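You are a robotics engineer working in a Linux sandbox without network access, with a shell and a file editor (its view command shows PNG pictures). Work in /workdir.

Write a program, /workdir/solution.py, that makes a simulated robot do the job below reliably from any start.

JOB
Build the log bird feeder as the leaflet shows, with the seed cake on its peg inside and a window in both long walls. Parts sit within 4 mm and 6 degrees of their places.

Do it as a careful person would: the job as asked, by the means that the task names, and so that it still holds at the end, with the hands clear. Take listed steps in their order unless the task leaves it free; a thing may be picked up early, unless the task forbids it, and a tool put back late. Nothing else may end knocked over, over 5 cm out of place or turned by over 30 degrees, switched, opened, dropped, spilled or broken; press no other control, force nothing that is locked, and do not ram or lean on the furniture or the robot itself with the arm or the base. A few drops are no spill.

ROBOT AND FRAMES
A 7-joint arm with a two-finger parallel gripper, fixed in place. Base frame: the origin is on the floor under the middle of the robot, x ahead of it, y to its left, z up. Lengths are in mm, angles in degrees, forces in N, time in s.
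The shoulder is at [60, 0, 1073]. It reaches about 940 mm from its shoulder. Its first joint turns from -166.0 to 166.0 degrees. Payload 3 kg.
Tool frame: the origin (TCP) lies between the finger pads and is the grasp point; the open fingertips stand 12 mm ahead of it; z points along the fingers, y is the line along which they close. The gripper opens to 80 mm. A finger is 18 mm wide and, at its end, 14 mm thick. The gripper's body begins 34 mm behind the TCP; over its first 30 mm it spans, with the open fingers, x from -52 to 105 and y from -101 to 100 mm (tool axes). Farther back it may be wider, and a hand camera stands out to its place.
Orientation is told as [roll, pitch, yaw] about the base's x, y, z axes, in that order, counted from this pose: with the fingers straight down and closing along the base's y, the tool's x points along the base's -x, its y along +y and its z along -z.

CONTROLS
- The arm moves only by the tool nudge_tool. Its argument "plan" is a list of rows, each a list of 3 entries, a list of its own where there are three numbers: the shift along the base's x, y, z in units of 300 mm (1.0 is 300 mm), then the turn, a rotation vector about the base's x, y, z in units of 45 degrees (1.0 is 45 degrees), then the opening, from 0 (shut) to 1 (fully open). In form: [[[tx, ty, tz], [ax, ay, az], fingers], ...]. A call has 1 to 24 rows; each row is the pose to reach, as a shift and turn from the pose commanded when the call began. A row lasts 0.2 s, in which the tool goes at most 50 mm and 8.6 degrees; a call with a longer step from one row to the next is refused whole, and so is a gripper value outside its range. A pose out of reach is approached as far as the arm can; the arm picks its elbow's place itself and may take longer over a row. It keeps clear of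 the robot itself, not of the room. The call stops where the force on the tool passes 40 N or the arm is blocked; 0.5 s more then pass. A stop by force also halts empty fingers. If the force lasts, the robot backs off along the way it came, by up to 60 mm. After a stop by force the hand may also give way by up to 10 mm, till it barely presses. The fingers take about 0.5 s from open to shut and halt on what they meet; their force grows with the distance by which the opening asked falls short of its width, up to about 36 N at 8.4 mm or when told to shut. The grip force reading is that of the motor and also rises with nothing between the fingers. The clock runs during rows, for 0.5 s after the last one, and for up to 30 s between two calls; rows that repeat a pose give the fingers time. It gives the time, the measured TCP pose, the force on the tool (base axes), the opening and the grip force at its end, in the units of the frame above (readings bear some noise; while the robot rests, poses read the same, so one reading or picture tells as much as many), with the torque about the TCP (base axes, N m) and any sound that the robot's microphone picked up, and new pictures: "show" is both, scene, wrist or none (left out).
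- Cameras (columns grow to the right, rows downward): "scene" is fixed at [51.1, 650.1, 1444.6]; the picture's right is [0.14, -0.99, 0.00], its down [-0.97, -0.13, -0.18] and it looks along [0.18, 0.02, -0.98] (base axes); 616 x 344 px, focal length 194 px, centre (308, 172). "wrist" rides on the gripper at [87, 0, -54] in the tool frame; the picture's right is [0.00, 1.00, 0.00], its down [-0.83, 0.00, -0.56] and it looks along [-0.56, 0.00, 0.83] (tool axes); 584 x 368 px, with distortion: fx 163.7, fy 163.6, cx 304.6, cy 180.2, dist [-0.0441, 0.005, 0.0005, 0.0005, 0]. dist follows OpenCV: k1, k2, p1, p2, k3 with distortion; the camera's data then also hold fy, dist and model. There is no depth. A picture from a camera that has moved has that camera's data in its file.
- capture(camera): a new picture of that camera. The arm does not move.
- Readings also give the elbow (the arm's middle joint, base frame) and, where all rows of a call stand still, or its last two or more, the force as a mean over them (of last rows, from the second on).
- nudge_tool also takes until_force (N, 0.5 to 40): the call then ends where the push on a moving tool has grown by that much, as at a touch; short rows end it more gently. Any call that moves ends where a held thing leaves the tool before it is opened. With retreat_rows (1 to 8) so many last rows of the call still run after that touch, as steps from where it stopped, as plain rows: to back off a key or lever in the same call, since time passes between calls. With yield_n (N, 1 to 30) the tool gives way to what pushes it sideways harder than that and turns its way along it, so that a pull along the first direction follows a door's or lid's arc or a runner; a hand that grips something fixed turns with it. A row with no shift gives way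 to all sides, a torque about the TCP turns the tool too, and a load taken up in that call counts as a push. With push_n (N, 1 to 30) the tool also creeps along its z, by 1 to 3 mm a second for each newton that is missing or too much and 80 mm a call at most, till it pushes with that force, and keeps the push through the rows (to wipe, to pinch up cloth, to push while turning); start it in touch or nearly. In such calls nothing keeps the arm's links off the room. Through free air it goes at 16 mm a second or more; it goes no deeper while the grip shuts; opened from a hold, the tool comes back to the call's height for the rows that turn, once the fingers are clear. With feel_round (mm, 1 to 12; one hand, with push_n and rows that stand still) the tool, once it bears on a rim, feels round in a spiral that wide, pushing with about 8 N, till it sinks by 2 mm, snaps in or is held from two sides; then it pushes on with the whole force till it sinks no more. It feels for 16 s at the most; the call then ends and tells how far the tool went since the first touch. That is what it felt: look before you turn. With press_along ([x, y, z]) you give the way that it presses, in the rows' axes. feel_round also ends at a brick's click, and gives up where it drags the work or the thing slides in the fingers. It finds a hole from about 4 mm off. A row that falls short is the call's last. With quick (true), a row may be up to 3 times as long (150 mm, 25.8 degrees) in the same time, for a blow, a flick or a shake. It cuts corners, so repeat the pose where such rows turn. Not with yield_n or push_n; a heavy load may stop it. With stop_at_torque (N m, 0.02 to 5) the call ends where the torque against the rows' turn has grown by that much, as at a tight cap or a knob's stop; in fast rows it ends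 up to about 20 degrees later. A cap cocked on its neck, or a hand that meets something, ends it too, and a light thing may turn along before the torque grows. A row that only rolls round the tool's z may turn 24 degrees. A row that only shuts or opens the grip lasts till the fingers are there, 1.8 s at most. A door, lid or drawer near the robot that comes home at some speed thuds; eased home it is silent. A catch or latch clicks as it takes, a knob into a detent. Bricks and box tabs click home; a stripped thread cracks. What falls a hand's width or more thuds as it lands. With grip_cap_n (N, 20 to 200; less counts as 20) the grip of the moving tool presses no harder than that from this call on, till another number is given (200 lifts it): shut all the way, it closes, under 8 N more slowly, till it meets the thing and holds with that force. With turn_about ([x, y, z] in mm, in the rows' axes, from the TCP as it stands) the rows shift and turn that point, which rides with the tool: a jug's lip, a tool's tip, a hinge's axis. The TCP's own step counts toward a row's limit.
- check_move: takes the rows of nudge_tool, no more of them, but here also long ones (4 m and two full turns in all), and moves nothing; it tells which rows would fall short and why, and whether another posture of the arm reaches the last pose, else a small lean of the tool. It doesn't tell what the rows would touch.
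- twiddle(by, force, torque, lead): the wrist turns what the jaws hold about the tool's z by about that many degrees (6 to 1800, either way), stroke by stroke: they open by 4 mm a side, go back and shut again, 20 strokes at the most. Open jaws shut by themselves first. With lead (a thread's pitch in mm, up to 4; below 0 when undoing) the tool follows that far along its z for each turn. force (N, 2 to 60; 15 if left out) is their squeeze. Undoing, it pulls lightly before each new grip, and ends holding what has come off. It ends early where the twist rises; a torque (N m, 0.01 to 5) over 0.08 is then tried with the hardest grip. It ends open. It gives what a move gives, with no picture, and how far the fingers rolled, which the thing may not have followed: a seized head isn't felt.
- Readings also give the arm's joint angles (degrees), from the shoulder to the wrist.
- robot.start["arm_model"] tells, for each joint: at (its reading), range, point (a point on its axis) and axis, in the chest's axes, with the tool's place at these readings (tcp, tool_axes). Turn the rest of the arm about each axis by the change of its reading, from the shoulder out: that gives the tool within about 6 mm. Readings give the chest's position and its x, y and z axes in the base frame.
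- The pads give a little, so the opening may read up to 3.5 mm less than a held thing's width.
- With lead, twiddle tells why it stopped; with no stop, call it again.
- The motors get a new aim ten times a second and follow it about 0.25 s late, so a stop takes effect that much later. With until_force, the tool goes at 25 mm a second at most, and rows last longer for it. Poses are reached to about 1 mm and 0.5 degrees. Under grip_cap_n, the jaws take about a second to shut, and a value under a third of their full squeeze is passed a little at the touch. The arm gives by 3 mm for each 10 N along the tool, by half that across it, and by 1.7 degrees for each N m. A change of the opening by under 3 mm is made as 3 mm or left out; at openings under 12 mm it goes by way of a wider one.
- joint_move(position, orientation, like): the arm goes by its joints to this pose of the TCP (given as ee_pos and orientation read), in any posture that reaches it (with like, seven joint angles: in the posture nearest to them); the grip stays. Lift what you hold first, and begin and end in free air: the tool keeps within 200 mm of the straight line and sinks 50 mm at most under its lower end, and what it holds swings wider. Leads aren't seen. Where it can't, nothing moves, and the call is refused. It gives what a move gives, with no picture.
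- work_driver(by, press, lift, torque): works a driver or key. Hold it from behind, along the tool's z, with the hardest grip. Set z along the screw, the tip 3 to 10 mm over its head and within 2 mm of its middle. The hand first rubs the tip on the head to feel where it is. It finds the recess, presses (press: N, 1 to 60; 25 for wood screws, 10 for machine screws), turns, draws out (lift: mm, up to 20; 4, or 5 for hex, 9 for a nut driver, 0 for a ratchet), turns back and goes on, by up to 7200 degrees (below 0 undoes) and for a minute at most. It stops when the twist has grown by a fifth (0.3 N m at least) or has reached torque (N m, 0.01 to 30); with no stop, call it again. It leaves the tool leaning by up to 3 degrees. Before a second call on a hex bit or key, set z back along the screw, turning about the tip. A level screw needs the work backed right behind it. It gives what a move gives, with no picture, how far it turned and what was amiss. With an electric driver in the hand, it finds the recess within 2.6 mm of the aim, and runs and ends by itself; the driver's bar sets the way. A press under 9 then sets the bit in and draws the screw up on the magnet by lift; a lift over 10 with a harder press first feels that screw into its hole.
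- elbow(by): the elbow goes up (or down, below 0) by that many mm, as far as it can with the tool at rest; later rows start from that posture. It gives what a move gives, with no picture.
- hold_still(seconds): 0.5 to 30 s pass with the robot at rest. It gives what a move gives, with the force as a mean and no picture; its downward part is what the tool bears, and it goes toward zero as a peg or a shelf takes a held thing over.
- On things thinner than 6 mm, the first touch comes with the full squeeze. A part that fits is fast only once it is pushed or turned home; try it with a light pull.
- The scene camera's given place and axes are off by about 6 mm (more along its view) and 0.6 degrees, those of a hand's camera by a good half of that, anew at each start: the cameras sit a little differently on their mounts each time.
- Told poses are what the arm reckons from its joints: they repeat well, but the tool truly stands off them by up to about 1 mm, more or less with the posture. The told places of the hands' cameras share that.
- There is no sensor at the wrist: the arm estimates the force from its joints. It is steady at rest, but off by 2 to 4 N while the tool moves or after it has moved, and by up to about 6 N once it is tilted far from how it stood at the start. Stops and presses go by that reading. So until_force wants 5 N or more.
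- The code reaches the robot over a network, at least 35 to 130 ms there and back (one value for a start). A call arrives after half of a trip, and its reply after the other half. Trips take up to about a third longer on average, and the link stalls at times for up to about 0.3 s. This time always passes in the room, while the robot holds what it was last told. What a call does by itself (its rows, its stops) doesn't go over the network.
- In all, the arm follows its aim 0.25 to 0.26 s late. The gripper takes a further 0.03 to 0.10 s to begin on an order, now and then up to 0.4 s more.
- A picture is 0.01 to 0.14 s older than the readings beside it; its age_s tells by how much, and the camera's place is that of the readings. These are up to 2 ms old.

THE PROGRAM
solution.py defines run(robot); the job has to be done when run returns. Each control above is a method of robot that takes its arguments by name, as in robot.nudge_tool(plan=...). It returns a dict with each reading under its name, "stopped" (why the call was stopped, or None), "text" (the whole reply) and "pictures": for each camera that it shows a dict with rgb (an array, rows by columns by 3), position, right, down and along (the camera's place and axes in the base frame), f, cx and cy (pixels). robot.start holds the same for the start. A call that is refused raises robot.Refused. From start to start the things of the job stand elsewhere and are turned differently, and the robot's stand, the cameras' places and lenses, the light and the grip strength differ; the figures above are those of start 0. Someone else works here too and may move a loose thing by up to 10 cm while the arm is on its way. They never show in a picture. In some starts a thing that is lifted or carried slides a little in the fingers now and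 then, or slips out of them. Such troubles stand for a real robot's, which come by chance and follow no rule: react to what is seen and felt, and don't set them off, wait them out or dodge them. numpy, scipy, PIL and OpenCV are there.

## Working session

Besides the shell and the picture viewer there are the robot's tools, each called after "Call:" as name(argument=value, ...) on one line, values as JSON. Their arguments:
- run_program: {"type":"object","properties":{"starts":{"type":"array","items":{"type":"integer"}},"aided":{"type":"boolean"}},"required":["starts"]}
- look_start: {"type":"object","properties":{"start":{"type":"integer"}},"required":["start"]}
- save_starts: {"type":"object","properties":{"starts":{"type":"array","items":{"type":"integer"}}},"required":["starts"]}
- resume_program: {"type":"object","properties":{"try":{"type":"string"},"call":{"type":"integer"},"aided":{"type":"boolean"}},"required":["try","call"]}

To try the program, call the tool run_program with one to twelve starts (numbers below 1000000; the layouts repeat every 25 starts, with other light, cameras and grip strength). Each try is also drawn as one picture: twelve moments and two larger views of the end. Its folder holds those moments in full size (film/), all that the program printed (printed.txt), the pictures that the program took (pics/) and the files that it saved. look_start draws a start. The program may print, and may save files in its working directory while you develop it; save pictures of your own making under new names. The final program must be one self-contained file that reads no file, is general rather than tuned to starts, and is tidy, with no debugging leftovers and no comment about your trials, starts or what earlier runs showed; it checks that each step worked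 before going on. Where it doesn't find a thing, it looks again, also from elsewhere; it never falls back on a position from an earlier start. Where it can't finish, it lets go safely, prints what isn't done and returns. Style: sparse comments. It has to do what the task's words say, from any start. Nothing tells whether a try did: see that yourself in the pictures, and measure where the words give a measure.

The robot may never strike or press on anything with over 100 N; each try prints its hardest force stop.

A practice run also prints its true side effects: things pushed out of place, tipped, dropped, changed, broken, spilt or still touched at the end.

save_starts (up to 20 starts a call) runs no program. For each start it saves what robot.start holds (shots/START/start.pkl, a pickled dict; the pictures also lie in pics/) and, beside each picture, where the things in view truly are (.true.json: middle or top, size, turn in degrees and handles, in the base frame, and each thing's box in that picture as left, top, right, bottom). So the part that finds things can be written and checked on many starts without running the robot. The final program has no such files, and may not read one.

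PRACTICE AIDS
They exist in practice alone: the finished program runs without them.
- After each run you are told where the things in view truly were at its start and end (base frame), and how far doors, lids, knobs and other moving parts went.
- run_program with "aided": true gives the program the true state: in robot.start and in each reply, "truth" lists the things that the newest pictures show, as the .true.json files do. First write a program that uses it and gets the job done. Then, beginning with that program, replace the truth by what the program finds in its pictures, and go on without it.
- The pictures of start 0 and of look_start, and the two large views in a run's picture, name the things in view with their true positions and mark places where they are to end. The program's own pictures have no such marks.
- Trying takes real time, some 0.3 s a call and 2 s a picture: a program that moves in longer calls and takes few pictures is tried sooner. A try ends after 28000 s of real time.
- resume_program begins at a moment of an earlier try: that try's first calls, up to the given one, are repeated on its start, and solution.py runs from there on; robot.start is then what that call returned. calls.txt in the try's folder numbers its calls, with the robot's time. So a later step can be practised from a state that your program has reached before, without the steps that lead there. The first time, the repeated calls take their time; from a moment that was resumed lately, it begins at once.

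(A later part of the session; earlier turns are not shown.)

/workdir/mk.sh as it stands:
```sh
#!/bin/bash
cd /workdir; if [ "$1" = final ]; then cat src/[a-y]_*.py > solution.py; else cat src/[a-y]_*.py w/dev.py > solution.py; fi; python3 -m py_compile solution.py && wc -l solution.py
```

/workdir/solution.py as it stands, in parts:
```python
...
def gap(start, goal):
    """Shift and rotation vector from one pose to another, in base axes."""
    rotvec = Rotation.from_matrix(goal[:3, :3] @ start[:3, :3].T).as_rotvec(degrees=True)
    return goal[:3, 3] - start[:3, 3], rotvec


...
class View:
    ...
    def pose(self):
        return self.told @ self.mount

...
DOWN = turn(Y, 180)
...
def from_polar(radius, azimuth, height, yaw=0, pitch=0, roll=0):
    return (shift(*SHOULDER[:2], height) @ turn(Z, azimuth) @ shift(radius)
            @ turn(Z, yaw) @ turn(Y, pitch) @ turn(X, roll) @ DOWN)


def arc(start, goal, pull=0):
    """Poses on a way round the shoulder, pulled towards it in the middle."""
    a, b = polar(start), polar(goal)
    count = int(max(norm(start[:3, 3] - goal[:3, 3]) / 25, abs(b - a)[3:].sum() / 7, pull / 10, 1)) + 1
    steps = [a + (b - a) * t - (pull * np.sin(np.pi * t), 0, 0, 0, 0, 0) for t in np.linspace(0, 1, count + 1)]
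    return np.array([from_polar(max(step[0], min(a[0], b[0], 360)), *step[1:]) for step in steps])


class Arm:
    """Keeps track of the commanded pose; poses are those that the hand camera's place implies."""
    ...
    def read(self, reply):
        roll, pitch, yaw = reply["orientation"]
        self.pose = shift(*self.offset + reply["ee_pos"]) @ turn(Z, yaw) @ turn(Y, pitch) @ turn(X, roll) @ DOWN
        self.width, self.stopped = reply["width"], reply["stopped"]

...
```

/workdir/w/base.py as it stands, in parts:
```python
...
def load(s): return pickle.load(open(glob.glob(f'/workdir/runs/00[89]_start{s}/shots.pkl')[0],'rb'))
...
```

```bash
cd /workdir; cat src/c_plan.py
```

```text
# ---------------------------------------------------------------- the leaflet's steps

def roof_slot(side, raised=0):
    """A roof half on its pegs; with its eave raised by some degrees it rests on its upper edge."""
    return turn(Z, side) @ shift(45 + raised / 8, 0, 112 + 0.73 * raised) @ turn(Z, -90) @ turn(X, raised - SLOPE) @ shift(0, 14.6, -3.25)


def across(height):
    return [shift(x, 0, height) @ turn(Z, 90) for x in (58, -58)]


def lengthwise(height):
    return [shift(0, y, height) for y in (44, -44)]


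# Each step has a kind, its places on the floor and the step that it rests on.
STEPS = [("cake", [shift(0, 0, 15)], None), ("short log", across(16), None), ("notch-up log", lengthwise(28), 1),
         ("short log", across(40), 2), ("notch-down log", lengthwise(52), 3), ("short log", across(64), 4),
         ("perch", [shift(0, -88, 15)], None), ("gable", lengthwise(76), 5), ("ridge", [shift(0, 0, 104) @ turn(Z, 90)], 7),
         ("roof half", [roof_slot(0), roof_slot(180)], 7)]

# Where each kind is pinched (y, width), how far from its middle it rests, and how deep it is lowered into its seat.
Build = namedtuple("Build", "y width span depth")
BUILD = {"cake": Build(0, 49.6, 0, 20), "short log": Build(0, 18, 44, 6), "notch-up log": Build(0, 18, 58, 6),
         "notch-down log": Build(0, 18, 58, 6), "perch": Build(0, 9.6, 40, 12), "gable": Build(0, 18, 58, 6),
         "ridge": Build(0, 13.6, 44, 21), "roof half": Build(17, 11.3, 44, 22)}


def variants(kind):
    """The ways to bring a part into its slot, as poses in the slot's frame with their costs."""
    if kind == "roof half":
        return [(inv(roof_slot(0)) @ roof_slot(0, raised), raised / 2) for raised in (0, 6, 12)]
    return [(turn(Z, angle), 0) for angle in range(0, 360, 15 if kind == "cake" else 180)]


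# ---------------------------------------------------------------- planning

SHOULDER = np.array([60, 0, 1073])
DOWN = turn(Y, 180)
FINGER = Shape((0, finger_solids(0)[:2])).skin
BODY = Shape((0, [box((-32, 32), (-102, 102), (-100, -34)) + [plane((d * 12, 0, 10), (d * 22, 0, -34)) for d in (1, -1)],
                  box((-53, 0), (-40, 40), (-100, -58)), box((0, 80), (-16, 16), (-100, -58)),
                  box((68, 116), (-18, 18), (-95, -42))]), spacing=6).skin
WRIST = Shape((0, [cone(0, 0, (-260, -100), 60, sides=8)]), spacing=30).skin
SET_ASIDE = 15.0
Grasp = namedtuple("Grasp", "cost part tool opening")


def hand_points(opening):
    finger = FINGER + opening / 2 * Y
    return np.vstack([BODY[BODY[:, 2] > -90], WRIST, finger, finger * (1, -1, 1)]).astype(np.float32)


def twist(poses):
    """The hand's yaw against the line from the shoulder, in the range that the wrist turns through."""
    return wrap(heading(-poses[..., :2, 0].T) - heading((poses[..., :3, 3] - SHOULDER).T) - 45) + 45


def strain(poses):
    """How awkward each tool pose is for the arm; infinite where it is out of reach."""
    axis = poses[:, :3, 2]
    back = SHOULDER - (poses[:, :3, 3] - 207 * axis)
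    along = (back * axis).sum(1)
    stretch, wrung = np.hypot(along, norm(back - along[:, None] * axis) - 88), abs(twist(poses) - 45)
    cost = np.maximum(stretch - 680, 0) / 10 + np.maximum(wrung - 100, 0) / 25
    return np.where((stretch < 710) & (wrung < 157) & (axis[:, 2] < -0.6), cost, np.inf)


class Relief:
    """The heights of everything on the table around a spot."""

    def __init__(self, clouds, table, centre, extent=300, cell=1.0):
        self.low, self.cell, self.widened = np.float32(centre[:2] - extent), cell, {}
        self.heights = np.full((int(2 * extent / cell),) * 2, table, np.float32)
        points = np.vstack(clouds)
        points = points[(abs(points[:, :2] - centre[:2]) < extent - cell).all(1)]
        np.maximum.at(self.heights, self.index(points), np.float32(points[:, 2]))

    def index(self, points):
        cells = np.clip((points[..., :2] - self.low) / self.cell, 0, len(self.heights) - 1).astype(np.int32)
        return cells[..., 0], cells[..., 1]

    def room(self, poses, points, margin):
        """How far the points, carried by each pose, stay above the things widened by the margin."""
        if margin not in self.widened:
            x, y = np.meshgrid(*[np.arange(-(margin // self.cell), margin // self.cell + 1) * self.cell] * 2)
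            self.widened[margin] = cv2.dilate(self.heights, np.uint8(np.hypot(x, y) <= margin))
        poses = np.float32(poses)
        world = np.float32(points) @ poses[:, :3, :3].transpose(0, 2, 1) + poses[:, None, :3, 3]
        return (world[..., 2] - self.widened[margin][self.index(world)]).min(1)

    def crowding(self, poses, opening, least=1.5):
        """A cost for how near the hand comes to things; infinite where it would touch."""
        cost, points = strain(poses), hand_points(opening)
        for margin, price in ((least, np.inf), (3, 3), (6, 1)):
            open_ = np.nonzero(np.isfinite(cost))[0]
            cost[open_[self.room(poses[open_], points, margin) < margin - 0.1]] += price
        return cost


@functools.cache
def grips(kind):
    """Tool poses in the part's frame, cheapest first, with costs, openings and whether they do for building."""
    shape, build = SHAPES[kind], BUILD[kind]
    reach = shape.high[0] - 8 if build.span else 0
    pad = np.array(list(itertools.product(np.linspace(-7.5, 7.5, 6), [0], np.linspace(-4.5, 10.5, 6))))
    options = []
    for x, z, pitch in itertools.product(np.arange(-(reach // 9), reach // 9 + 1) * 9, np.arange(14, shape.high[2] + 9, 3),
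                                         (0, 10, -10, 20, -20, 30, -30, 40, -40)):
        pose = shift(x, build.y, z) @ turn(Y, pitch) @ DOWN
        touching = (shape.distance(apply(pose, pad) + (build.width / 2 - 1) * Y) < 0).mean()
        for roll in (0, 8, -8, 15, -15, 22, -22) if touching > 0.24 else ():
            steady = roll == 0 and abs(pitch) <= 20 and abs(x) <= 0.66 * build.span
            cost = 4 * (1 - touching) + 25 * max(0.38 - touching, 0) + (x / 35) ** 2 + (pitch / 14) ** 2 + abs(roll) / 2
            tilted = pose @ turn(X, roll)
            poses = [spin @ tilted for spin, _ in variants(kind)] if kind == "cake" else [tilted, tilted @ turn(Z, 180)]
            options += [(cost, option, build.width + 6 + 0.6 * abs(roll), steady) for option in poses]
    return [np.array(column) for column in zip(*sorted(options, key=lambda option: option[0]))]


class Scene:
    """What is known of the table: the house so far (its floor first), the loose parts and what else is in the way."""

    def __init__(self, table, floor, loose, fixtures, ground):
        self.table, self.house, self.loose, self.fixtures, self.ground = table, [floor], loose, fixtures, ground

    @property
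    def floor(self):
        return self.house[0]

    def relief(self, parts, centre, **size):
        return Relief([p.skin for p in parts + self.fixtures] + [self.ground.clutter], self.table, centre, **size)

    def others(self, part):
        return [p for p in self.house + self.loose if p is not part]

    def planned(self, first, last):
        return [Part(kind, self.floor.pose @ slot) for kind, slots, _ in STEPS[first:last] for slot in slots]

    def seat_costs(self, site, kind, slots, tools):
        """The cost of building with each grasp, by slot and variant."""
        return np.array([[price + site.crowding(self.floor.pose @ slot @ variant @ tools, BUILD[kind].width + 3, 1)
                          for variant, price in variants(kind)] for slot in slots])

    def grasp(self, part, obstacles, slots=()):
        """The best grasp of the part; one that doesn't let it be built into a slot costs SET_ASIDE more."""
        costs, poses, openings, steady = grips(part.kind)
        around, itself = self.relief(obstacles, part.middle), Relief([part.skin], self.table, part.middle, 200)
        site = self.relief(obstacles, self.floor.middle) if slots else None
        costs = costs + SET_ASIDE * ~steady + 1e3 * np.isinf(strain(part.pose @ poses))
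        order = np.argsort(costs, kind="stable")
        best = Grasp(np.inf, part, None, None)
        for chunk in np.array_split(order, len(order) // 60 + 1):
            if costs[chunk[0]] >= min(best.cost, 1e3):
                break
            for opening in np.unique(openings[chunk]):
                chosen = chunk[openings[chunk] == opening]
                chosen = chosen[itself.room(part.pose @ poses[chosen], hand_points(opening), 1.5) > 1]
                total = costs[chosen] + around.crowding(part.pose @ poses[chosen], opening)
                if site:
                    fit_for = np.nonzero(steady[chosen] & (total < best.cost))[0]
                    total[fit_for] += self.seat_costs(site, part.kind, slots, poses[chosen[fit_for]]).min((0, 1)).clip(max=SET_ASIDE)
                if len(total) and total.min() < best.cost:
                    best = Grasp(total.min(), part, poses[chosen[total.argmin()]], opening)
        for wider in (8, 8) if best.tool is not None else ():
            if around.room(part.pose @ best.tool[None], hand_points(best.opening + wider), 3)[0] > 1:
                best = best._replace(opening=best.opening + wider)
        return best

    def seat_for(self, part, held, slots):
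        """The index of the slot, and the variant, that suit this hold; None if there is no such."""
        tool = inv(held)
        if abs(tool[0, 3]) > 0.66 * BUILD[part.kind].span + 8 or tool[2, 2] > -0.88:
            return None
        costs = self.seat_costs(self.relief(self.others(part), self.floor.middle), part.kind, slots, tool[None])[..., 0]
        slot, variant = np.unravel_index(costs.argmin(), costs.shape)
        return (slot, variants(part.kind)[variant][0]) if np.isfinite(costs.min()) else None

    def next_grasp(self, part, slots=(), avoid=()):
        """A grasp of the part or, if it is hemmed in, of a loose part that has to go first."""
        direct = self.grasp(part, self.others(part), slots)
        if direct.tool is not None or len(avoid) > 1:
            return direct
        neighbours = [p for p in part.near(self.loose) if p not in avoid]
        groups = [[p] for p in neighbours] + [list(pair) for pair in itertools.combinations(neighbours, 2)]
        if np.isfinite(self.grasp(part, self.house).cost):
            for group in sorted(groups, key=lambda g: sum(norm(p.middle - part.middle) for p in g))[:12]:
                if np.isfinite(self.grasp(part, [p for p in self.others(part) if p not in group]).cost):
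                    first = self.next_grasp(group[0], (), avoid + (part,))
                    if first.tool is not None:
                        return first._replace(cost=first.cost + 2 * SET_ASIDE)
        return direct

    def endangered(self, step, spared):
        """A loose part that the hand could hardly get at once this step is built."""
        coming = self.planned(step, step + 1)
        for part in self.floor.near(self.loose, 60):
            if part is not spared:
                later = [p for p in part.near(self.loose) if turn_of(p.kind, step) >= turn_of(part.kind, step) and p is not spared]
                if self.grasp(part, self.house + coming + later).cost > self.grasp(part, self.house + later).cost + 8:
                    return part
        return None

    def free_spot(self, part, held, step):
        """A pose on the bare mat where the held part can be put down, and picked up well when its turn comes."""
        centre = self.floor.middle
        now = self.relief(self.others(part), centre, extent=800, cell=4.0)
        later = self.relief(self.others(part) + self.planned(step, turn_of(part.kind, step, last=True) + 1), centre, extent=800, cell=4.0)
        places = self.ground.mosaic.points[::2, ::2][self.ground.mat[::2, ::2]]
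        places = places[abs(norm(places[:, :2] - SHOULDER[:2]) - 560) < 200]
        upright = shift(*-part.shape.middle[:2])
        poses = np.tile([turn(Z, yaw) @ upright for yaw in range(0, 360, 15)], (len(places), 1, 1))
        poses[:, :3, 3] += np.repeat(places, 24, axis=0)
        costs = norm(poses[:, :2, 3] - part.pose[:2, 3]) / 60 + abs(wrap(heading(poses[:, :2, 0].T) - heading(part.pose[:, 0]))) / 90
        costs += strain(poses @ inv(held))
        outline = part.shape.skin[::len(part.shape.skin) // 60] * (1, 1, 0) + Z
        usual = grips(part.kind)[1][grips(part.kind)[3]][:4]
        for margin in (32, 24, 12):
            for chunk in np.array_split(poses[np.argsort(costs)[:np.isfinite(costs).sum()]], 200):
                chunk = chunk[self.ground.holds(outline @ chunk[:, :3, :3].transpose(0, 2, 1) + chunk[:, None, :3, 3])]
                chunk = chunk[later.room(chunk, outline, margin) > 0]
                chunk = chunk[now.room(chunk @ inv(held), hand_points(BUILD[part.kind].width + 8), 8) > 0]
                easy = [(strain(chunk @ grip) < 2) & (later.room(chunk @ grip, hand_points(BUILD[part.kind].width + 10), 12) > 1)
                        for grip in usual]
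                for pose in chunk[np.any(easy, axis=0)]:
                    return pose
        return None


def turn_of(kind, step, last=False):
    """The next step, or the last, that takes a part of this kind."""
    return ([k for k in range(step, len(STEPS)) if STEPS[k][0] == kind] or [step])[-last]
```

```bash
cd /workdir; cat src/e_build.py; cat w/dev.py; cat w/hooks.py
```

```text
# ---------------------------------------------------------------- the job

FAMILIES = [(["roof half"], 2), (["cake"], 1), (["ridge"], 1), (["perch"], 1),
            (["notch-up log", "notch-down log", "gable"], 6), (["short log"], 6)]
LOW, HIGH = np.array([-500, -700]), np.array([1100, 1100])
OVERVIEW = SHOULDER[2] - 8
FOUND = 0.3


class Stuck(Exception):
    pass


def family_of(kind):
    return next(kinds for kinds, _ in FAMILIES if kind in kinds)


def upright(kinds):
    return [(kind, 0) for kind in kinds]


class Builder:
    def __init__(self, robot):
        self.arm = Arm(robot)
        self.scene = self.mat = None
        self.carried = self.held = None

    # ---- getting about

    def travel(self, goal):
        """Goes over everything, as low as it can, to a pose in free air."""
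        arm, points = self.arm, hand_points(max(self.arm.opening, self.arm.width))[::2]
        if self.carried:
            points = np.vstack([points, apply(self.held, self.carried.shape.skin[::4])])
        relief = self.scene.relief(self.scene.others(self.carried), (arm.aim[:3, 3] + goal[:3, 3]) / 2, extent=800, cell=4.0)
        options = []
        for pull in (0, 40, 100, 200):
            path = arc(arm.aim, goal, pull)
            clear = (path[:, 2, 3] - relief.room(path, points, 12)).max() + 14
            path[:, 2, 3] = np.linspace(max(arm.aim[2, 3], clear), max(goal[2, 3], clear), len(path))
            options.append((clear + pull / 4 + 100 * np.isinf(strain(path)).sum(), path))
        path = min(options, key=lambda option: option[0])[1]
        lift = [path[0]] * 2 if path[0, 2, 3] > arm.aim[2, 3] + 1 else []
        drop = [path[-1], goal] if path[-1, 2, 3] > goal[2, 3] + 1 else []
        return arm.move(*lift, *path[1:], *drop, pace=30 if self.carried else 45)

    def look_at(self, point, height, yaw=0, pitch=0):
        """A picture from about this height over the point, from further back or up where there is no room."""
        offset = point - SHOULDER
        relief = self.scene.relief(self.scene.others(self.carried), point, extent=500, cell=4.0)
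        for back in range(0, 400, 20):
            pose = from_polar(max(norm(offset[:2]) - back, 360), heading(offset), self.scene.table, yaw, pitch) @ shift(-40, 0, -height)
            pose[2, 3] += max(20 - relief.room(pose[None], hand_points(80), 20)[0], 0)
            if strain(pose[None])[0] < 4:
                break
        self.arm.opening = self.arm.opening if self.carried else 80.0
        self.travel(pose)
        return self.arm.look()

    def sweep(self, radius, azimuths):
        views, now = [], polar(self.arm.aim)[1]
        for azimuth in sorted(azimuths, reverse=abs(now - max(azimuths)) < abs(now - min(azimuths))):
            above = moved(self.arm.aim, (OVERVIEW - self.arm.aim[2, 3]) * Z)
            if not self.arm.move(*arc(above, from_polar(radius, azimuth, OVERVIEW))):
                raise Stuck("the arm met something while looking round")
            views.append(self.arm.look())
        return views

    # ---- finding things

    def survey(self):
        views = []
        for radius, azimuths in ((380, range(-35, 126, 26)), (520, range(-75, 146, 22))):
            views += self.sweep(radius, azimuths)
            table = table_height(views, LOW, HIGH)
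            self.mat = mat_colour(Mosaic(views, LOW, HIGH, table, 6.0))
            floors = detect(upright(["floor"]), 1, views, LOW, HIGH, table, self.mat, least=0.15)
            if floors:
                break
        else:
            raise Stuck("the feeder's floor was not found")
        floor, facing = floors[0], heading(floors[0].middle - SHOULDER)
        views += self.sweep(620, facing + np.arange(-45, 64, 18))
        leaflet = find_leaflet(views, LOW, HIGH, table, self.mat, facing)
        if not leaflet:
            raise Stuck("the leaflet was not found")
        scene = self.scene = Scene(table, floor, [], [leaflet], Ground(views, LOW, HIGH, table, self.mat, [floor, leaflet]))
        close = [self.look_at(floor.middle, *how) for how in ((190, 0, 0), (130, -80, 0), (150, 0, -22), (120, 0, 18), (130, 100, 0))]
        scene.table = calibrate([floor], close + nearest_views(views, floor.middle, 3), table, (8, 6, 5, 4, 3, 2, 2, 1.5, 1.5))
        leaflet.pose[2, 3] = scene.table
        fit([leaflet], sorted(views, key=lambda v: norm(v.eye - leaflet.pose[:3, 3]))[:5], reaches=(4, 3, 2))
        views += close
        for kinds, count in FAMILIES:
            scene.loose += detect(upright(kinds), count + 1, views, LOW, HIGH, scene.table, self.mat, scene.others(None), 0.25)
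        for part in sorted(scene.loose, key=lambda p: heading(p.middle - SHOULDER)):
            if not any(norm(v.eye - part.middle) < 270 for v in nearest_views(views, part.middle, 1)):
                views.append(self.look_at(part.middle, 150))
        for k, part in enumerate(scene.loose):
            scene.loose[k] = identify(part, upright(family_of(part.kind)), views, scene.others(part), scene.table, self.mat)
        scene.loose = [part for kinds, count in FAMILIES for part in
                       sorted((p for p in scene.loose if p.kind in kinds and p.score > FOUND), key=lambda p: -p.score)[:count]]
        scene.table = calibrate(scene.others(None), views, scene.table, (2, 1.5, 1.5, 1.2))
        scene.ground = Ground(views, LOW, HIGH, scene.table, self.mat, scene.others(None) + [leaflet])

    def search(self, kinds, around):
        """Looks for a part that is not where it was thought to be, ever further round."""
        scene, views = self.scene, []
        for height, yaw, spread in ((200, 0, 220), (240, 70, 320), (0, 0, 1000)):
            if height:
                views.append(self.look_at(around, height, yaw))
            else:
                views += self.sweep(540, heading(scene.floor.middle - SHOULDER) + np.arange(-50, 71, 20))
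            low, high = np.maximum(around[:2] - spread, LOW), np.minimum(around[:2] + spread, HIGH)
            for part in detect(upright(kinds), 1, views, low, high, scene.table, self.mat, scene.others(None), FOUND + 0.1):
                scene.loose.append(part)
                return

    def still_there(self, part, view):
        """Refits a loose part to the picture; False if it isn't there."""
        trial = settle(Part(part.kind, part.pose), [view], self.scene.others(part), self.mat)
        if trial.score > FOUND:
            part.pose, part.score = trial.pose, trial.score
        return trial.score > FOUND

    def track_house(self, view):
        house = self.scene.house
        level = shift(z=self.scene.table - self.scene.floor.pose[2, 3])
        for part in house:
            part.pose = level @ part.pose
        others = self.scene.floor.near(self.scene.loose)
        fit(house, [view], others, (6, 4, 2.5, 1.5), (3, 3, 0.3, 1e-3, 1e-3, 2))

    def track_held(self, view):
        part, tool, best = self.carried, view.tool, None
        others = part.near(self.scene.others(part))
        for dx, dz, pitch in [(0, 0, 0)] + list(itertools.product((0, 7, -7), (0, 6), (0, 9, -9)))[1:]:
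            trial = Part(part.kind, tool @ shift(dx, 0, dz) @ turn(Y, pitch) @ self.held)
            fit([trial], [view], others, (10, 7, 4, 3, 2, 1.5), (4, 1, 4, 1, 4, 1), tool[:3, :3])
            trial.score = evidence(trial, [view], others, self.mat)
            best = trial if best is None or trial.score > best.score else best
            if best.score > FOUND:
                break
        part.pose, part.score, self.held = best.pose, best.score, inv(tool) @ best.pose

    def slot_pose(self, step, slot, view):
        """Where the slot is, going by the parts that it rests on."""
        scene = self.scene
        supports = [p for p in scene.house if p.step is not None and p.step == STEPS[step][2]]
        if not supports:
            return scene.floor.pose @ slot
        for part in supports:
            fit([part], [view], scene.others(part), (2, 1.5, 1.2), (0.15, 0.15, 0.02, 1e-3, 0.02, 0.1), part.pose[:3, :3])
        nominal = np.array([apply(p.slot, X * apply(inv(p.slot), slot[:3, 3])[0]) for p in supports])
        actual = np.array([apply(p.pose @ inv(p.slot), point) for p, point in zip(supports, nominal)])
        yaw = heading(actual[1] - actual[0]) - heading(nominal[1] - nominal[0])
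        return shift(*actual.mean(0)) @ turn(Z, yaw) @ shift(*-nominal.mean(0)) @ slot

    # ---- handling

    def pick(self, grasp):
        arm, scene, part = self.arm, self.scene, grasp.part
        arm.opening = grasp.opening
        self.travel(moved(part.pose @ grasp.tool, 55 * Z))
        view, before = arm.look(), part.pose
        if not self.still_there(part, view):
            scene.loose.remove(part)
            self.search(family_of(part.kind), part.middle)
            return False
        goal = part.pose @ grasp.tool
        arm.move(moved(goal, 42 * Z))
        if not arm.move(goal, pace=5, until_force=10):
            arm.rise(50)
            return False
        arm.grip(0)
        if abs(arm.width - BUILD[part.kind].width + 0.7) > 2.5 + 0.3 * abs(polar(goal)[5]):
            arm.grip(grasp.opening)
            arm.rise(50)
            return False
        self.carried, self.held = part, inv(arm.pose) @ part.pose
        self.held[1, 3] = inv(grasp.tool)[1, 3]
        return self.holding(arm.rise(30, pace=12))

    def holding(self, went=True):
        """Whether the part is still in the fingers; if not, it is looked for."""
        part = self.carried
        if self.arm.width > BUILD[part.kind].width - 4:
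            return went
        self.carried = None
        self.scene.loose.remove(part)
        self.search(family_of(part.kind), apply(self.arm.pose @ self.held, part.shape.middle))
        return False

    def let_go(self):
        arm, part = self.arm, self.carried
        part.pose, self.carried = arm.pose @ self.held, None
        arm.grip(BUILD[part.kind].width + 4)
        arm.move(arm.aim @ shift(z=-18), moved(arm.aim @ shift(z=-18), 32 * Z), pace=12)

    def set_aside(self, step):
        arm, part = self.arm, self.carried
        self.track_held(arm.look())
        spot = self.scene.free_spot(part, self.held, step)
        if spot is None:
            raise Stuck(f"there is no room to put the {part.kind} down")
        if not self.holding(self.travel(moved(spot @ inv(self.held), 20 * Z))):
            return
        self.track_held(arm.look())
        arm.move(moved(spot @ inv(self.held), 8 * Z))
        arm.move(moved(spot @ inv(self.held), -4 * Z), pace=2, until_force=7)
        self.let_go()
        part.pose = spot
        self.still_there(part, arm.look())

    def insert(self, seat):
        """Lowers the held part; where it catches, slides it in widening rings under a light push."""
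        arm, spot = self.arm, (0, 0, 0)

        def at(height, x, y, yaw):
            return moved(seat @ shift(x, y) @ turn(Z, yaw), height * Z) @ inv(self.held)

        def height():
            return (inv(seat) @ arm.pose @ self.held)[2, 3] / seat[2, 2]

        for _ in range(4):
            arm.move(at(-2, *spot), pace=2, until_force=8)
            level = height()
            if level < 2.2:
                return True
            for radius in (0.7, 1.3, 1.9, 2.5):
                ring = [(radius * np.cos(a), radius * np.sin(a), 0.2 * radius * np.sin(3 * a))
                        for a in np.linspace(0, 2 * np.pi, int(6 + 4 * radius))]
                arm.run([at(level - 1.4, *point) for point in ring])
                if height() < level - 0.8:
                    spot = ring[-1]
                    break
            else:
                return False
        return False

    def build_in(self, step, slots, index, variant):
        arm, scene, part = self.arm, self.scene, self.carried
        slot, depth = slots[index], BUILD[part.kind].depth
        seat = scene.floor.pose @ slot @ variant
        if not self.holding(self.travel(moved(seat @ inv(self.held), (depth + 14) * Z))):
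            return
        for _ in range(4):
            view = arm.look()
            self.track_held(view)
            self.track_house(view)
            seat = self.slot_pose(step, slot, view) @ variant
            arm.move(moved(seat @ inv(self.held), (depth + 3) * Z), pace=6)
            if self.insert(seat):
                break
            arm.move(moved(seat @ inv(self.held), (depth + 10) * Z), pace=4)
        self.let_go()
        view = arm.look()
        self.track_house(view)
        slot = slot if part.kind == "roof half" else slot @ variant
        if self.seated(part, self.slot_pose(step, slot, view), view):
            part.step, part.slot = step, slot
            scene.loose.remove(part)
            scene.house.append(part)
            del slots[index]

    def seated(self, part, pose, view):
        others, trials = self.scene.others(part), []
        for height, pitch in ((0, 0), (6, 0), (3, 3), (3, -3)):
            trial = Part(part.kind, moved(pose, height * Z) @ turn(Y, pitch))
            fit([trial], [view], others, (5, 3, 2, 1.5), (2, 2, 2, 1, 2, 1), pose[:3, :3])
            trial.score = evidence(trial, [view], others, self.mat)
            trials.append(trial)
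        best = max(trials, key=lambda p: p.score + 0.03 * (p is trials[0]))
        part.pose, part.score = best.pose, best.score
        step, rotvec = gap(pose, best.pose)
        if best.score > FOUND and norm(step) < 3 and norm(rotvec[:2]) < 2.5:
            part.pose = moved(pose, step * (1, 1, 0), rotvec * Z)
            return True
        return False

    def do_step(self, step):
        scene, (kind, slots, _) = self.scene, STEPS[step]
        slots = list(slots)
        for _ in range(12):
            parts = [p for p in scene.loose if p.kind == kind]
            if not parts:
                raise Stuck(f"no {kind} was found")
            grasps = [scene.grasp(p, scene.others(p), slots) for p in parts]
            if all(g.tool is None for g in grasps):
                grasps = [scene.next_grasp(p, slots) for p in parts]
            grasp = min(grasps, key=lambda g: g.cost + norm(g.part.middle - scene.floor.middle) / 80)
            if grasp.tool is None:
                raise Stuck(f"the hand can't get at a {kind}")
            urgent = scene.endangered(step, grasp.part)
            rescue = scene.next_grasp(urgent) if urgent else None
            wanted = grasp.part.kind == kind and not (rescue and rescue.tool is not None)
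            if self.pick(grasp if wanted or not rescue or rescue.tool is None else rescue):
                seat = scene.seat_for(self.carried, self.held, slots) if wanted else None
                if seat:
                    self.build_in(step, slots, *seat)
                else:
                    self.set_aside(step)
            if not slots:
                return
        raise Stuck(f"the {kind} would not go in")

    def build(self, first=0):
        for step in range(first, len(STEPS)):
            self.do_step(step)
        self.arm.rise(120)


def run(robot):
    builder = Builder(robot)
    try:
        builder.survey()
        builder.build()
    except Stuck as reason:
        print("Not finished:", reason)


# ======== development harness (not part of the final program)
import sys, types, pickle, time, glob, os, traceback
np.set_printoptions(precision=2, suppress=True, linewidth=220)
_m = types.ModuleType("sol"); _m.__dict__.update(globals()); sys.modules["sol"] = _m
for _c in list(globals().values()):
    if isinstance(_c, type) and _c.__module__ == __name__: _c.__module__ = "sol"
_log = open("log.txt", "w"); _S = types.SimpleNamespace(calls=0, pics=0, t=0, b=None, rec=[], t0=time.time(), tag="")
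def L(*a): print("%4d %4.0f %4.0f" % (_S.calls, _S.t, time.time() - _S.t0), *a, file=_log, flush=True)
def V6(a, b): d = inv(a) @ b; return np.concatenate(gap(np.eye(4), d))
def GD(t):
    r = Rotation.from_matrix((t @ DOWN)[:3, :3]).as_euler("xyz", degrees=True)
    return "x%.0f z%.0f p%.0f r%.0f" % (t[0, 3], t[2, 3], r[1], r[0])
class Proxy:
    def __init__(s, r): s.r = r; s.start = r.start; s.Refused = r.Refused
    def __getattr__(s, n):
        f = getattr(s.r, n)
        def g(**k):
            o = f(**k); _S.calls += 1; _S.t = o.get("t", _S.t)
            if n == "capture": _S.pics += 1
            if o.get("stopped") and "as much as was asked" not in o["stopped"]: L("STOP", o["stopped"], o["ee_pos"], o["wrist_force"], o["width"])
            for key in o:
                if "sound" in key or "hear" in key: L("SOUND", o[key])
            _S.last = o
            return o
        return g
def _wrap(cls, name, before=None, after=None):
    f = getattr(cls, name)
    def g(s, *a, **k):
        c = before(s, *a, **k) if before else None
        r = f(s, *a, **k)
        if after: after(s, c, r, *a, **k)
        return r
    setattr(cls, name, g)
def _rec(tag, b, view, part=None):
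    _S.rec.append(dict(tag=tag, pic=view.n, tool=view.tool, width=view.w, mount=view.mount.copy(), mat=b.mat, table=b.scene.table,
                       parts=[(p.kind, p.pose.copy(), "me" if p is part else "house" if p in b.scene.house else "loose") for p in b.scene.others(None)]))
def _look(s, c, v): v.n, v.w = _S.pics, s.width
_wrap(Arm, "look", None, _look)
def _checkpoint(b, step):
    st = dict(scene=b.scene, mat=b.mat, arm={k: v for k, v in b.arm.__dict__.items() if k != "robot"}, step=step, calls=_S.calls, t=_S.t)
    b.scene.ground.mosaic.layers = []
    pickle.dump(st, open(f"cp_{step}.pkl", "wb")); pickle.dump(_S.rec, open("rec.pkl", "wb")); L("=== STEP", step, STEPS[step][0] if step < len(STEPS) else "end")
exec(open("/workdir/w/hooks.py").read())
_run = run
def run(robot):
    robot = Proxy(robot); _S.t = robot.start["t"]
    try:
        if robot.start["t"] > 1:
            folder, step = open("/workdir/resume.txt").read().split()
            st = pickle.load(open(f"/workdir/runs/{folder}/cp_{step}.pkl", "rb"))
            def survey(b):
                b.scene, b.mat = st["scene"], st["mat"]; b.arm.__dict__.update(st["arm"]); _S.calls = st["calls"]
            Builder.survey = survey
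            do = Builder.do_step
            Builder.do_step = lambda b, k: None if k < st["step"] else do(b, k)
        _run(robot)
    except Exception:
        L(traceback.format_exc()); raise
    finally:
        pickle.dump(_S.rec, open("rec.pkl", "wb")); L("END pics", _S.pics)
        print("real %.0f s, %d pictures" % (time.time() - _S.t0, _S.pics))
_wrap(Builder, "do_step", lambda b, k: _checkpoint(b, k))
_wrap(Builder, "survey", None, lambda b, c, r: L("survey z %.2f" % b.scene.table, V6(np.eye(4), b.arm.mount), "floor", b.scene.floor.middle, "%.1f" % heading(b.scene.floor.pose[:, 0]), " ".join("%s:%.0f" % (p.kind[:7], 100 * p.score) for p in b.scene.loose)))
_wrap(Builder, "pick", lambda b, g: L("pick", g.part.kind, g.part.middle.round(), "c%.1f" % g.cost, GD(g.tool), "open %.0f" % g.opening), lambda b, c, r, g: r or L("  PICK FAILED", b.arm.width))
_wrap(Builder, "still_there", lambda b, p, v: p.pose, lambda b, c, r, p, v: (L("  there", r, p.kind, "%.2f" % p.score, V6(c, p.pose)), _rec("there", b, v, p)))
_wrap(Builder, "track_held", lambda b, v: b.held, lambda b, c, r, v: (L("  held %.2f" % b.carried.score, V6(c, b.held), "w", b.arm.width), _rec("held", b, v, b.carried)))
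_wrap(Builder, "track_house", lambda b, v: b.scene.floor.pose, lambda b, c, r, v: L("  house", V6(c, b.scene.floor.pose)))
_wrap(Builder, "slot_pose", None, lambda b, c, r, k, s, v: (L("  slot", V6(b.scene.floor.pose @ s, r)), _rec("slot", b, v, b.carried)))
_wrap(Builder, "seated", None, lambda b, c, r, p, pose, v: (L("  seated" if r else "  NOT SEATED", "%.2f" % p.score, V6(pose, p.pose)), _rec("seated", b, v, p)))
_wrap(Builder, "set_aside", lambda b, k: L("  SET ASIDE"))
_wrap(Builder, "search", lambda b, k, a: L("  SEARCH", k, a), lambda b, c, r, k, a: L("  searched", b.scene.loose[-1].kind, b.scene.loose[-1].middle, b.scene.loose[-1].score))
def _ins(b, seat): _S.seat = seat; _S.b = b; L("  insert from", V6(seat, b.arm.pose @ b.held))
def _ins2(b, c, r, seat): _S.seat = None; L("  inserted" if r else "  INSERT FAILED")
_wrap(Builder, "insert", _ins, _ins2)
_S.seat = None
def _run2(a, c, r, poses, **k):
    if _S.seat is not None: L("    ", "down" if k else "ring", V6(_S.seat, a.pose @ _S.b.held), _S.last["wrist_force"])
_wrap(Arm, "run", None, _run2)
_wrap(Arm, "grip", None, lambda a, c, r, o, **k: o or L("  grip", a.width, _S.last["finger_force"]))
```

```bash
cd /workdir; git add -A src w/*.py mk.sh >/dev/null 2>&1; git commit -qm "draft" 2>&1 | tail -1; ls runs/013_start6; cat runs/013_start6/log.txt; cut -c1-260 runs/013_start6/calls.txt | tail -30
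```

```text
bash: line 67: git: command not found
calls.txt
film
film.png
log.txt
pics
printed.txt
rec.pkl
solution.py
  25   37   69 Traceback (most recent call last):
  File "solution.py", line 1344, in run
    _run(robot)
    ~~~~^^^^^^^
  File "solution.py", line 1283, in run
    builder.survey()
    ~~~~~~~~~~~~~~^^
  File "solution.py", line 1318, in g
    r = f(s, *a, **k)
  File "solution.py", line 1051, in survey
    views += self.sweep(620, facing + np.arange(-45, 64, 18))
             ~~~~~~~~~~^^^^^^^^^^^^^^^^^^^^^^^^^^^^^^^^^^^^^^
  File "solution.py", line 1032, in sweep
    if not self.arm.move(*arc(above, from_polar(radius, azimuth, OVERVIEW))):
           ~~~~~~~~~~~~~^^^^^^^^^^^^^^^^^^^^^^^^^^^^^^^^^^^^^^^^^^^^^^^^^^^^
  File "solution.py", line 953, in move
    return all(self.run(poses[k:k + 20], **options) for k in range(0, len(poses), 20))
  File "solution.py", line 953, in <genexpr>
    return all(self.run(poses[k:k + 20], **options) for k in range(0, len(poses), 20))
               ~~~~~~~~^^^^^^^^^^^^^^^^^^^^^^^^^^^^
  File "solution.py", line 1318, in g
    r = f(s, *a, **k)
  File "solution.py", line 937, in run
    self.read(self.robot.nudge_tool(plan=plan, **options))
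              ~~~~~~~~~~~~~~~~~~~~~^^^^^^^^^^^^^^^^^^^^^^
  File "solution.py", line 1306, in g
    o = f(**k); _S.calls += 1; _S.t = o.get("t", _S.t)
           ~~~~~~~~~~~~^^
Refused: row 1 steps farther than a row can; nothing moved

  25   37   69 END pics 12
1 4.5 s nudge_tool
2 4.5 s capture
3 6.5 s nudge_tool
4 6.6 s capture
5 8.8 s nudge_tool
6 8.8 s capture
7 11.1 s nudge_tool
8 11.1 s capture
9 13.3 s nudge_tool
10 13.4 s capture
11 15.6 s nudge_tool
12 15.6 s capture
13 17.8 s nudge_tool
14 17.9 s capture
15 28.3 s nudge_tool
16 28.4 s capture
17 30.8 s nudge_tool
18 30.8 s capture
19 33.2 s nudge_tool
20 33.3 s capture
21 34.9 s nudge_tool
22 34.9 s capture
23 35.9 s nudge_tool
24 36.0 s capture
25 37.0 s nudge_tool
```

View /workdir/start0/pics/000_scene.png

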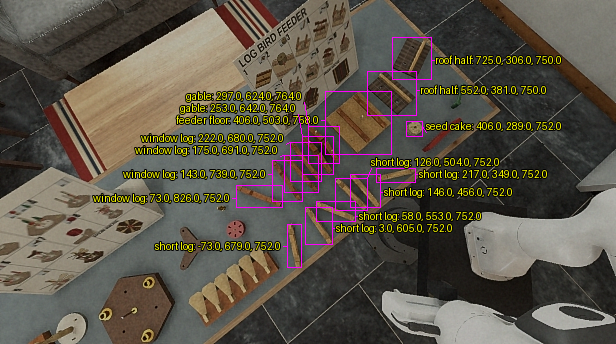

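```bash
cd /workdir; ls runs/013_start6/pics; for f in runs/013_start6/pics/*.json; do python3 -c "
import json,sys
d=json.load(open('$f')); print('$f'[-18:], d.get('position'), d.get('right'), d.get('along'))"; done; cat runs/013_start6/printed.txt | tail -5; cat w/base.py
```

```text
000_scene.json
000_scene.png
000_wrist.json
000_wrist.png
002_wrist.json
002_wrist.png
005_wrist.json
005_wrist.png
007_wrist.json
007_wrist.png
009_wrist.json
009_wrist.png
012_wrist.json
012_wrist.png
014_wrist.json
014_wrist.png
016_wrist.json
016_wrist.png
019_wrist.json
019_wrist.png
021_wrist.json
021_wrist.png
023_wrist.json
023_wrist.png
026_wrist.json
026_wrist.png
028_wrist.json
028_wrist.png
ics/000_scene.json [52.3, 501.5, 1447.0] [0.5568, -0.8306, 0.0] [0.3856, 0.2585, -0.8857]
ics/000_wrist.json [-146.6, 405.5, 1081.9] [0.0024, 1.0, -0.0009] [0.5617, -0.0021, -0.8273]
ics/002_wrist.json [-125.6, 265.5, 1119.2] [-0.9925, 0.1229, 0.0] [0.0691, 0.5586, -0.8266]
ics/005_wrist.json [34.0, 292.3, 1117.7] [-0.9965, -0.0846, 0.0039] [-0.0506, 0.5567, -0.8292]
ics/007_wrist.json [165.1, 273.3, 1117.8] [-0.9328, 0.3603, -0.0022] [0.2045, 0.5244, -0.8266]
ics/009_wrist.json [274.8, 199.8, 1118.4] [-0.6795, 0.7337, 0.0008] [0.4099, 0.3805, -0.829]
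ics/012_wrist.json [340.3, 85.6, 1117.6] [-0.2893, 0.9572, 0.0045] [0.5349, 0.1656, -0.8286]
ics/014_wrist.json [348.9, -46.1, 1118.0] [0.1581, 0.9875, -0.0012] [0.5555, -0.09, -0.8266]
ics/016_wrist.json [299.4, -169.5, 1118.4] [0.5727, 0.8198, 0.0017] [0.4593, -0.3192, -0.829]
ics/019_wrist.json [589.1, 61.3, 1118.9] [-0.1133, 0.9936, 0.003] [0.5568, 0.0661, -0.828]
ics/021_wrist.json [545.3, 221.9, 1118.1] [-0.4169, 0.909, -0.0022] [0.5095, 0.2316, -0.8287]
ics/023_wrist.json [453.0, 361.0, 1118.6] [-0.6755, 0.7373, -0.0063] [0.4146, 0.3728, -0.8301]
ics/026_wrist.json [406.8, 402.1, 1117.9] [-0.7584, 0.6518, 0.0023] [0.3668, 0.4297, -0.8251]
ics/028_wrist.json [405.8, 401.9, 1118.0] [-0.7581, 0.6522, 0.0026] [0.3667, 0.4295, -0.8253]
           ~~~~~~~~~~~~^^
Refused: row 1 steps farther than a row can; nothing moved
import json,time,glob,pickle,os
exec(''.join(open(f).read() for f in sorted(glob.glob('/workdir/src/[a-y]_*.py'))))
np.set_printoptions(precision=2,suppress=True,linewidth=200)
def tool(r): return shift(*r['ee_pos'])@turn(Z,r['orientation'][2])@turn(Y,r['orientation'][1])@turn(X,r['orientation'][0])@turn(Y,180)
def truth(s):
    th={}
    for c in ['scene','wrist']:
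        f=f'/workdir/shots/{s}/pics/000_{c}.true.json'
        if os.path.exists(f):
            for t in json.load(open(f))['things']: th[(t['name'],tuple(t['centre']))]=t
    out=[]
    for t in th.values():
        k={'feeder floor':'floor','seed cake':'cake'}.get(t['name'],t['name']);P=shift(*t['centre'][:2],740)@turn(Z,t['yaw'])
        if k=='floor':P=P@shift(0,15,0)
        if k=='roof half':P=P@turn(Z,-90)
        if k=='window log':k='notch-down log' if t['tilt']>90 else 'notch-up log'
        out.append(Part(k,P))
    return out
def load(s): return pickle.load(open(glob.glob(f'/workdir/runs/00[89]_start{s}/shots.pkl')[0],'rb'))
def sheet(ims,nc,fn):
    ims=list(ims)
    while len(ims)%nc: ims.append(np.zeros_like(ims[0]))
    cv2.imwrite(fn,np.vstack([np.hstack(ims[i:i+nc]) for i in range(0,len(ims),nc)])[:,:,::-1])
def overlay(v,parts,k=2,crop=(0,300,100,510),col=(0,255,255)):
    a,b,c,d=crop;im=cv2.resize(v.picture['rgb'][a:b,c:d],None,fx=k,fy=k,interpolation=cv2.INTER_CUBIC)
    for p in parts:
        for u in v.project(apply(p.pose,p.shape.points[visible_edges(p,v,parts)])):
            cv2.circle(im,(int(round((u[0]-c+.5)*k-.5)),int(round((u[1]-a+.5)*k-.5))),1 if k>2 else 0,col,-1)
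    return im
def detected(s):
    D,z,mat,M=pickle.load(open(f'/workdir/w/det{s}.pkl','rb'));P=[]
    for k,p,sc in D:
        if k=='window log':
            k='notch-up log'
            if p[2,2]<0:k='notch-down log';p=p@shift(0,0,24)@turn(X,180)
        q=Part(k,p);q.score=sc;P.append(q)
    out=[]
    for ks,n in [(['floor'],1),(['roof half'],2),(['cake'],1),(['ridge'],1),(['perch'],1),(['notch-up log','notch-down log','gable'],6),(['short log'],6)]:
        out+=[p for p in P if p.kind in ks][:n]
    return out,z,mat,M
```

View /workdir/runs/013_start6/film.png

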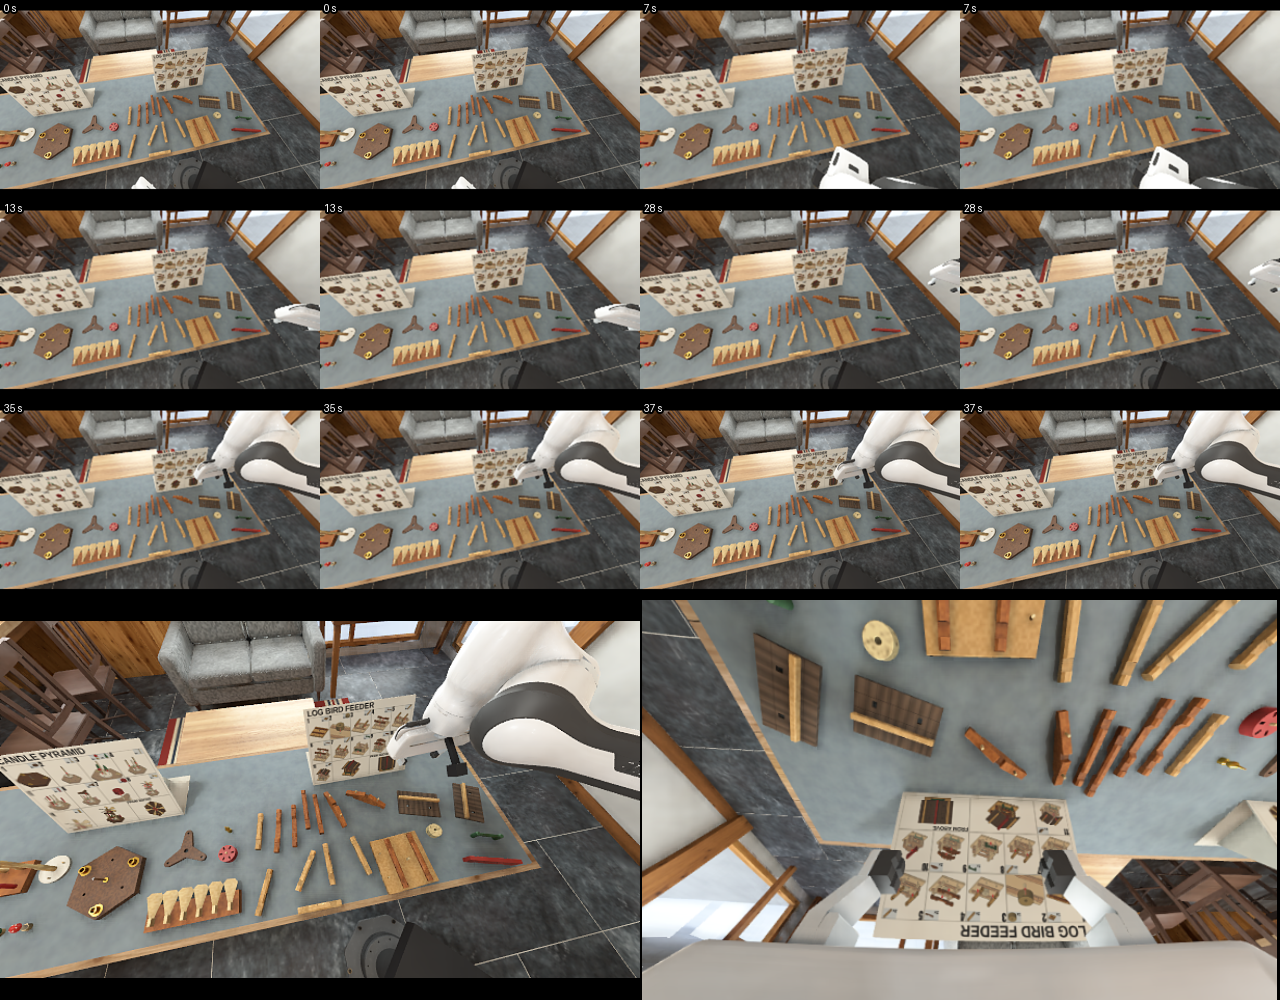

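```bash
cd /workdir; cat src/[a-y]_*.py > solution.py; cat >> solution.py <<'EOF'

def run(robot):
    np.set_printoptions(precision=1, suppress=True, linewidth=200)
    print(robot.start.keys())
    print(robot.start.get("text"))
    a = Arm(robot)
    for az in (45, 60, 60):
        poses = arc(a.aim, from_polar(620, az, 1065))
        plan = [[(s / 300).tolist(), (r / 45).tolist(), 1] for s, r in (gap(a.aim, p) for p in poses)]
        print(robot.check_move(plan=plan)["text"])
        o = robot.nudge_tool(plan=plan); a.read(o); a.aim = a.pose.copy()
        print(o["text"]); print(o.keys())
EOF
python3 - <<'EOF'
import pickle
d=pickle.load(open('/workdir/shots/6/start.pkl','rb'))
print(d.keys()); print(d['arm_model'])
EOF
```

```text
dict_keys(['stopped', 'text', 't', 'ee_pos', 'orientation', 'wrist_force', 'torque', 'width', 'finger_force', 'joint angles', 'elbow', 'chest position', 'chest axes', 'pictures', 'arm_model'])
{'at': [74.25, -21.48, 31.39, 144.84, 13.63, 54.49, 95.86], 'range': [[-164.0, 164.0], [-99.0, 99.0], [-164.0, 164.0], [6.0, 174.0], [-164.0, 164.0], [-33.0, 179.0], [-209.0, 119.0]], 'point': [[60.0, 0.0, 0.0], [60.0, 0.0, 0.0], [28.6, -111.3, 294.1], [5.0, -36.6, 319.8], [-51.0, 318.7, 162.1], [-51.0, 318.7, 162.1], [-60.0, 406.2, 55.1]], 'axis': [[0.0, 0.0, 1.0], [-0.9625, 0.2714, 0.0], [-0.0994, -0.3524, 0.9306], [-0.9531, -0.2348, -0.1907], [-0.0833, 0.8098, -0.5808], [-0.9948, -0.1015, 0.0012], [-0.0012, -0.0001, -1.0]], 'slides': [False, False, False, False, False, False, False], 'tcp': [-60.1, 406.2, -44.9], 'tool_axes': [[-1.0, 0.0005, 0.0012], [0.0005, 1.0, -0.0001], [-0.0012, -0.0001, -1.0]]}
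```

Call:
resume_program(try="013_start6", call=19)

```text
start 6: the program ran to its end; ended at 37 s after 6 calls; force stops 0; side effects: none; picture: runs/014_start6/film.png
truly, at the start (base frame, mm): 
truly, at the end (base frame, mm): 
0.15, -0.07]
width: 80.0
finger_force: 0.2
joint angles: [159.8, -49.3, -92.9, 99.6, -50.0, 81.3, 30.4]
elbow: [316.0, -5.8, 1276.1]
joints allow a turn about the tool's z of: [90.0, -240.0]
chest position: [0.0, 0.0, 1073.1]
chest axes: [[1.0, 0.0, 0.0], [0.0, 1.0, 0.0], [0.0, 0.0, 1.0]]
dict_keys(['stopped', 'text', 't', 'ee_pos', 'orientation', 'wrist_force', 'torque', 'width', 'finger_force', 'joint angles', 'elbow', "joints allow a turn about the tool's z of", 'chest position', 'chest axes', 'pictures'])
would fall short: row 3, 4, 5, 6, 7, 8 (row 3: joint 1 at its end (1 is at the shoulder); short by 3.0 mm and 0.0 degrees; another posture of the arm reaches the last pose)
t: 35.7
ee_pos: [466.5, 468.4, 1065.1]
orientation: [0.2, -0.2, 49.3]
wrist_force: [1.3, 0.3, 0.1]
torque: [0.05, 0.15, 0.01]
width: 80.0
finger_force: 0.1
joint angles: [163.8, -51.2, -91.7, 99.4, -51.7, 82.5, 30.8]
elbow: [321.0, 9.9, 1269.0]
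out of reach, approached as far as the arm can: row 3 (row 3: joint 1 at its end (1 is at the shoulder); short by 3.0 mm and 0.0 degrees)
joints allow a turn about the tool's z of: [90.0, -240.0]
chest position: [0.0, -0.1, 1073.1]
chest axes: [[1.0, 0.0, 0.0], [0.0, 1.0, 0.0001], [0.0, -0.0001, 1.0]]
dict_keys(['stopped', 'text', 't', 'ee_pos', 'orientation', 'wrist_force', 'torque', 'width', 'finger_force', 'joint angles', 'elbow', 'out of reach, approached as far as the arm can', "joints allow a turn about the tool's z of", 'chest position', 'chest axes', 'pictures'])
would fall short: row 2, 3, 4, 5, 6 (row 2: joint 1 at its end (1 is at the shoulder); short by 23.0 mm and 2.0 degrees; another posture of the arm reaches the last pose)
t: 36.7
ee_pos: [465.4, 468.2, 1065.1]
orientation: [0.2, -0.2, 49.2]
wrist_force: [1.4, -0.2, -1.3]
torque: [0.04, 0.15, 0.05]
width: 80.0
finger_force: 0.0
joint angles: [163.7, -52.7, -90.6, 99.4, -53.0, 83.5, 31.6]
elbow: [325.0, 8.9, 1264.0]
out of reach, approached as far as the arm can: row 2 (row 2: joint 1 at its end (1 is at the shoulder); short by 23.0 mm and 2.0 degrees)
joints allow a turn about the tool's z of: [90.0, -240.0]
chest position: [0.0, 0.0, 1073.1]
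chest axes: [[1.0, 0.0, 0.0], [0.0, 1.0, 0.0], [0.0, 0.0, 1.0]]
dict_keys(['stopped', 'text', 't', 'ee_pos', 'orientation', 'wrist_force', 'torque', 'width', 'finger_force', 'joint angles', 'elbow', 'out of reach, approached as far as the arm can', "joints allow a turn about the tool's z of", 'chest position', 'chest axes', 'pictures'])
```

```bash
cd /workdir; cat src/[a-y]_*.py > solution.py; cat >> solution.py <<'EOF'

def run(robot):
    np.set_printoptions(precision=1, suppress=True, linewidth=200)
    out = open("log.txt", "w")
    a = Arm(robot)
    def P(tag, o): print(tag, o["t"], o["ee_pos"], o["orientation"], o["joint angles"], o["elbow"], [k for k in o if "reach" in k], file=out, flush=True)
    def go(*p):
        poses = arc(a.aim, from_polar(*p))
        for k in range(0, len(poses), 20):
            plan = [[(s / 300).tolist(), (r / 45).tolist(), 1] for s, r in (gap(a.aim, q) for q in poses[k:k + 20])]
            o = robot.nudge_tool(plan=plan); a.read(o); a.aim = a.pose.copy()
        P(str(p), o)
    def jm(*p):
        g = from_polar(*p)
        o = robot.joint_move(position=g[:3, 3].tolist(), orientation=Rotation.from_matrix((g @ DOWN)[:3, :3]).as_euler("xyz", degrees=True).tolist(), like=[p[1], 10, 0, 110, 0, 85, -(p[3] if len(p) > 3 else 0)])
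        a.read(o); a.aim = a.pose.copy(); P("jm " + str(p) + str(g[:3, 3]), o)
    P("start", robot.start)
    go(380, 100, 1065); go(380, 60, 1065); go(380, 10, 1065); go(380, -35, 1065)
    jm(620, 0, 1065)
    go(620, 30, 1065); go(620, 60, 1065); go(620, 90, 1065)
    o = robot.elbow(by=200); P("elbow", o); print(o["text"], file=out)
    go(400, 80, 900); go(400, 30, 900, 90); go(650, 20, 900, -60); go(400, 50, 900, 0); go(650, 80, 900, 150);go(400, 50, 900, 0); go(650, 20, 900, -60); go(400, 50, 900, 0); go(650, 80, 900, 150)
    o = robot.elbow(by=200); P("elbow", o)
    jm(650, 80, 900, 150)
    jm(400, 30, 900, 0)
    jm(650, 20, 900, -60)
    go(650, 20, 900, -60)
EOF
```

```text
(no output)
```

Call:
run_program(starts=[6])

```text
start 6: the program ran to its end; ended at 78 s after 27 calls; force stops 0; side effects: none; picture: runs/015_start6/film.png
truly, at the start (base frame, mm): 
truly, at the end (base frame, mm):
```

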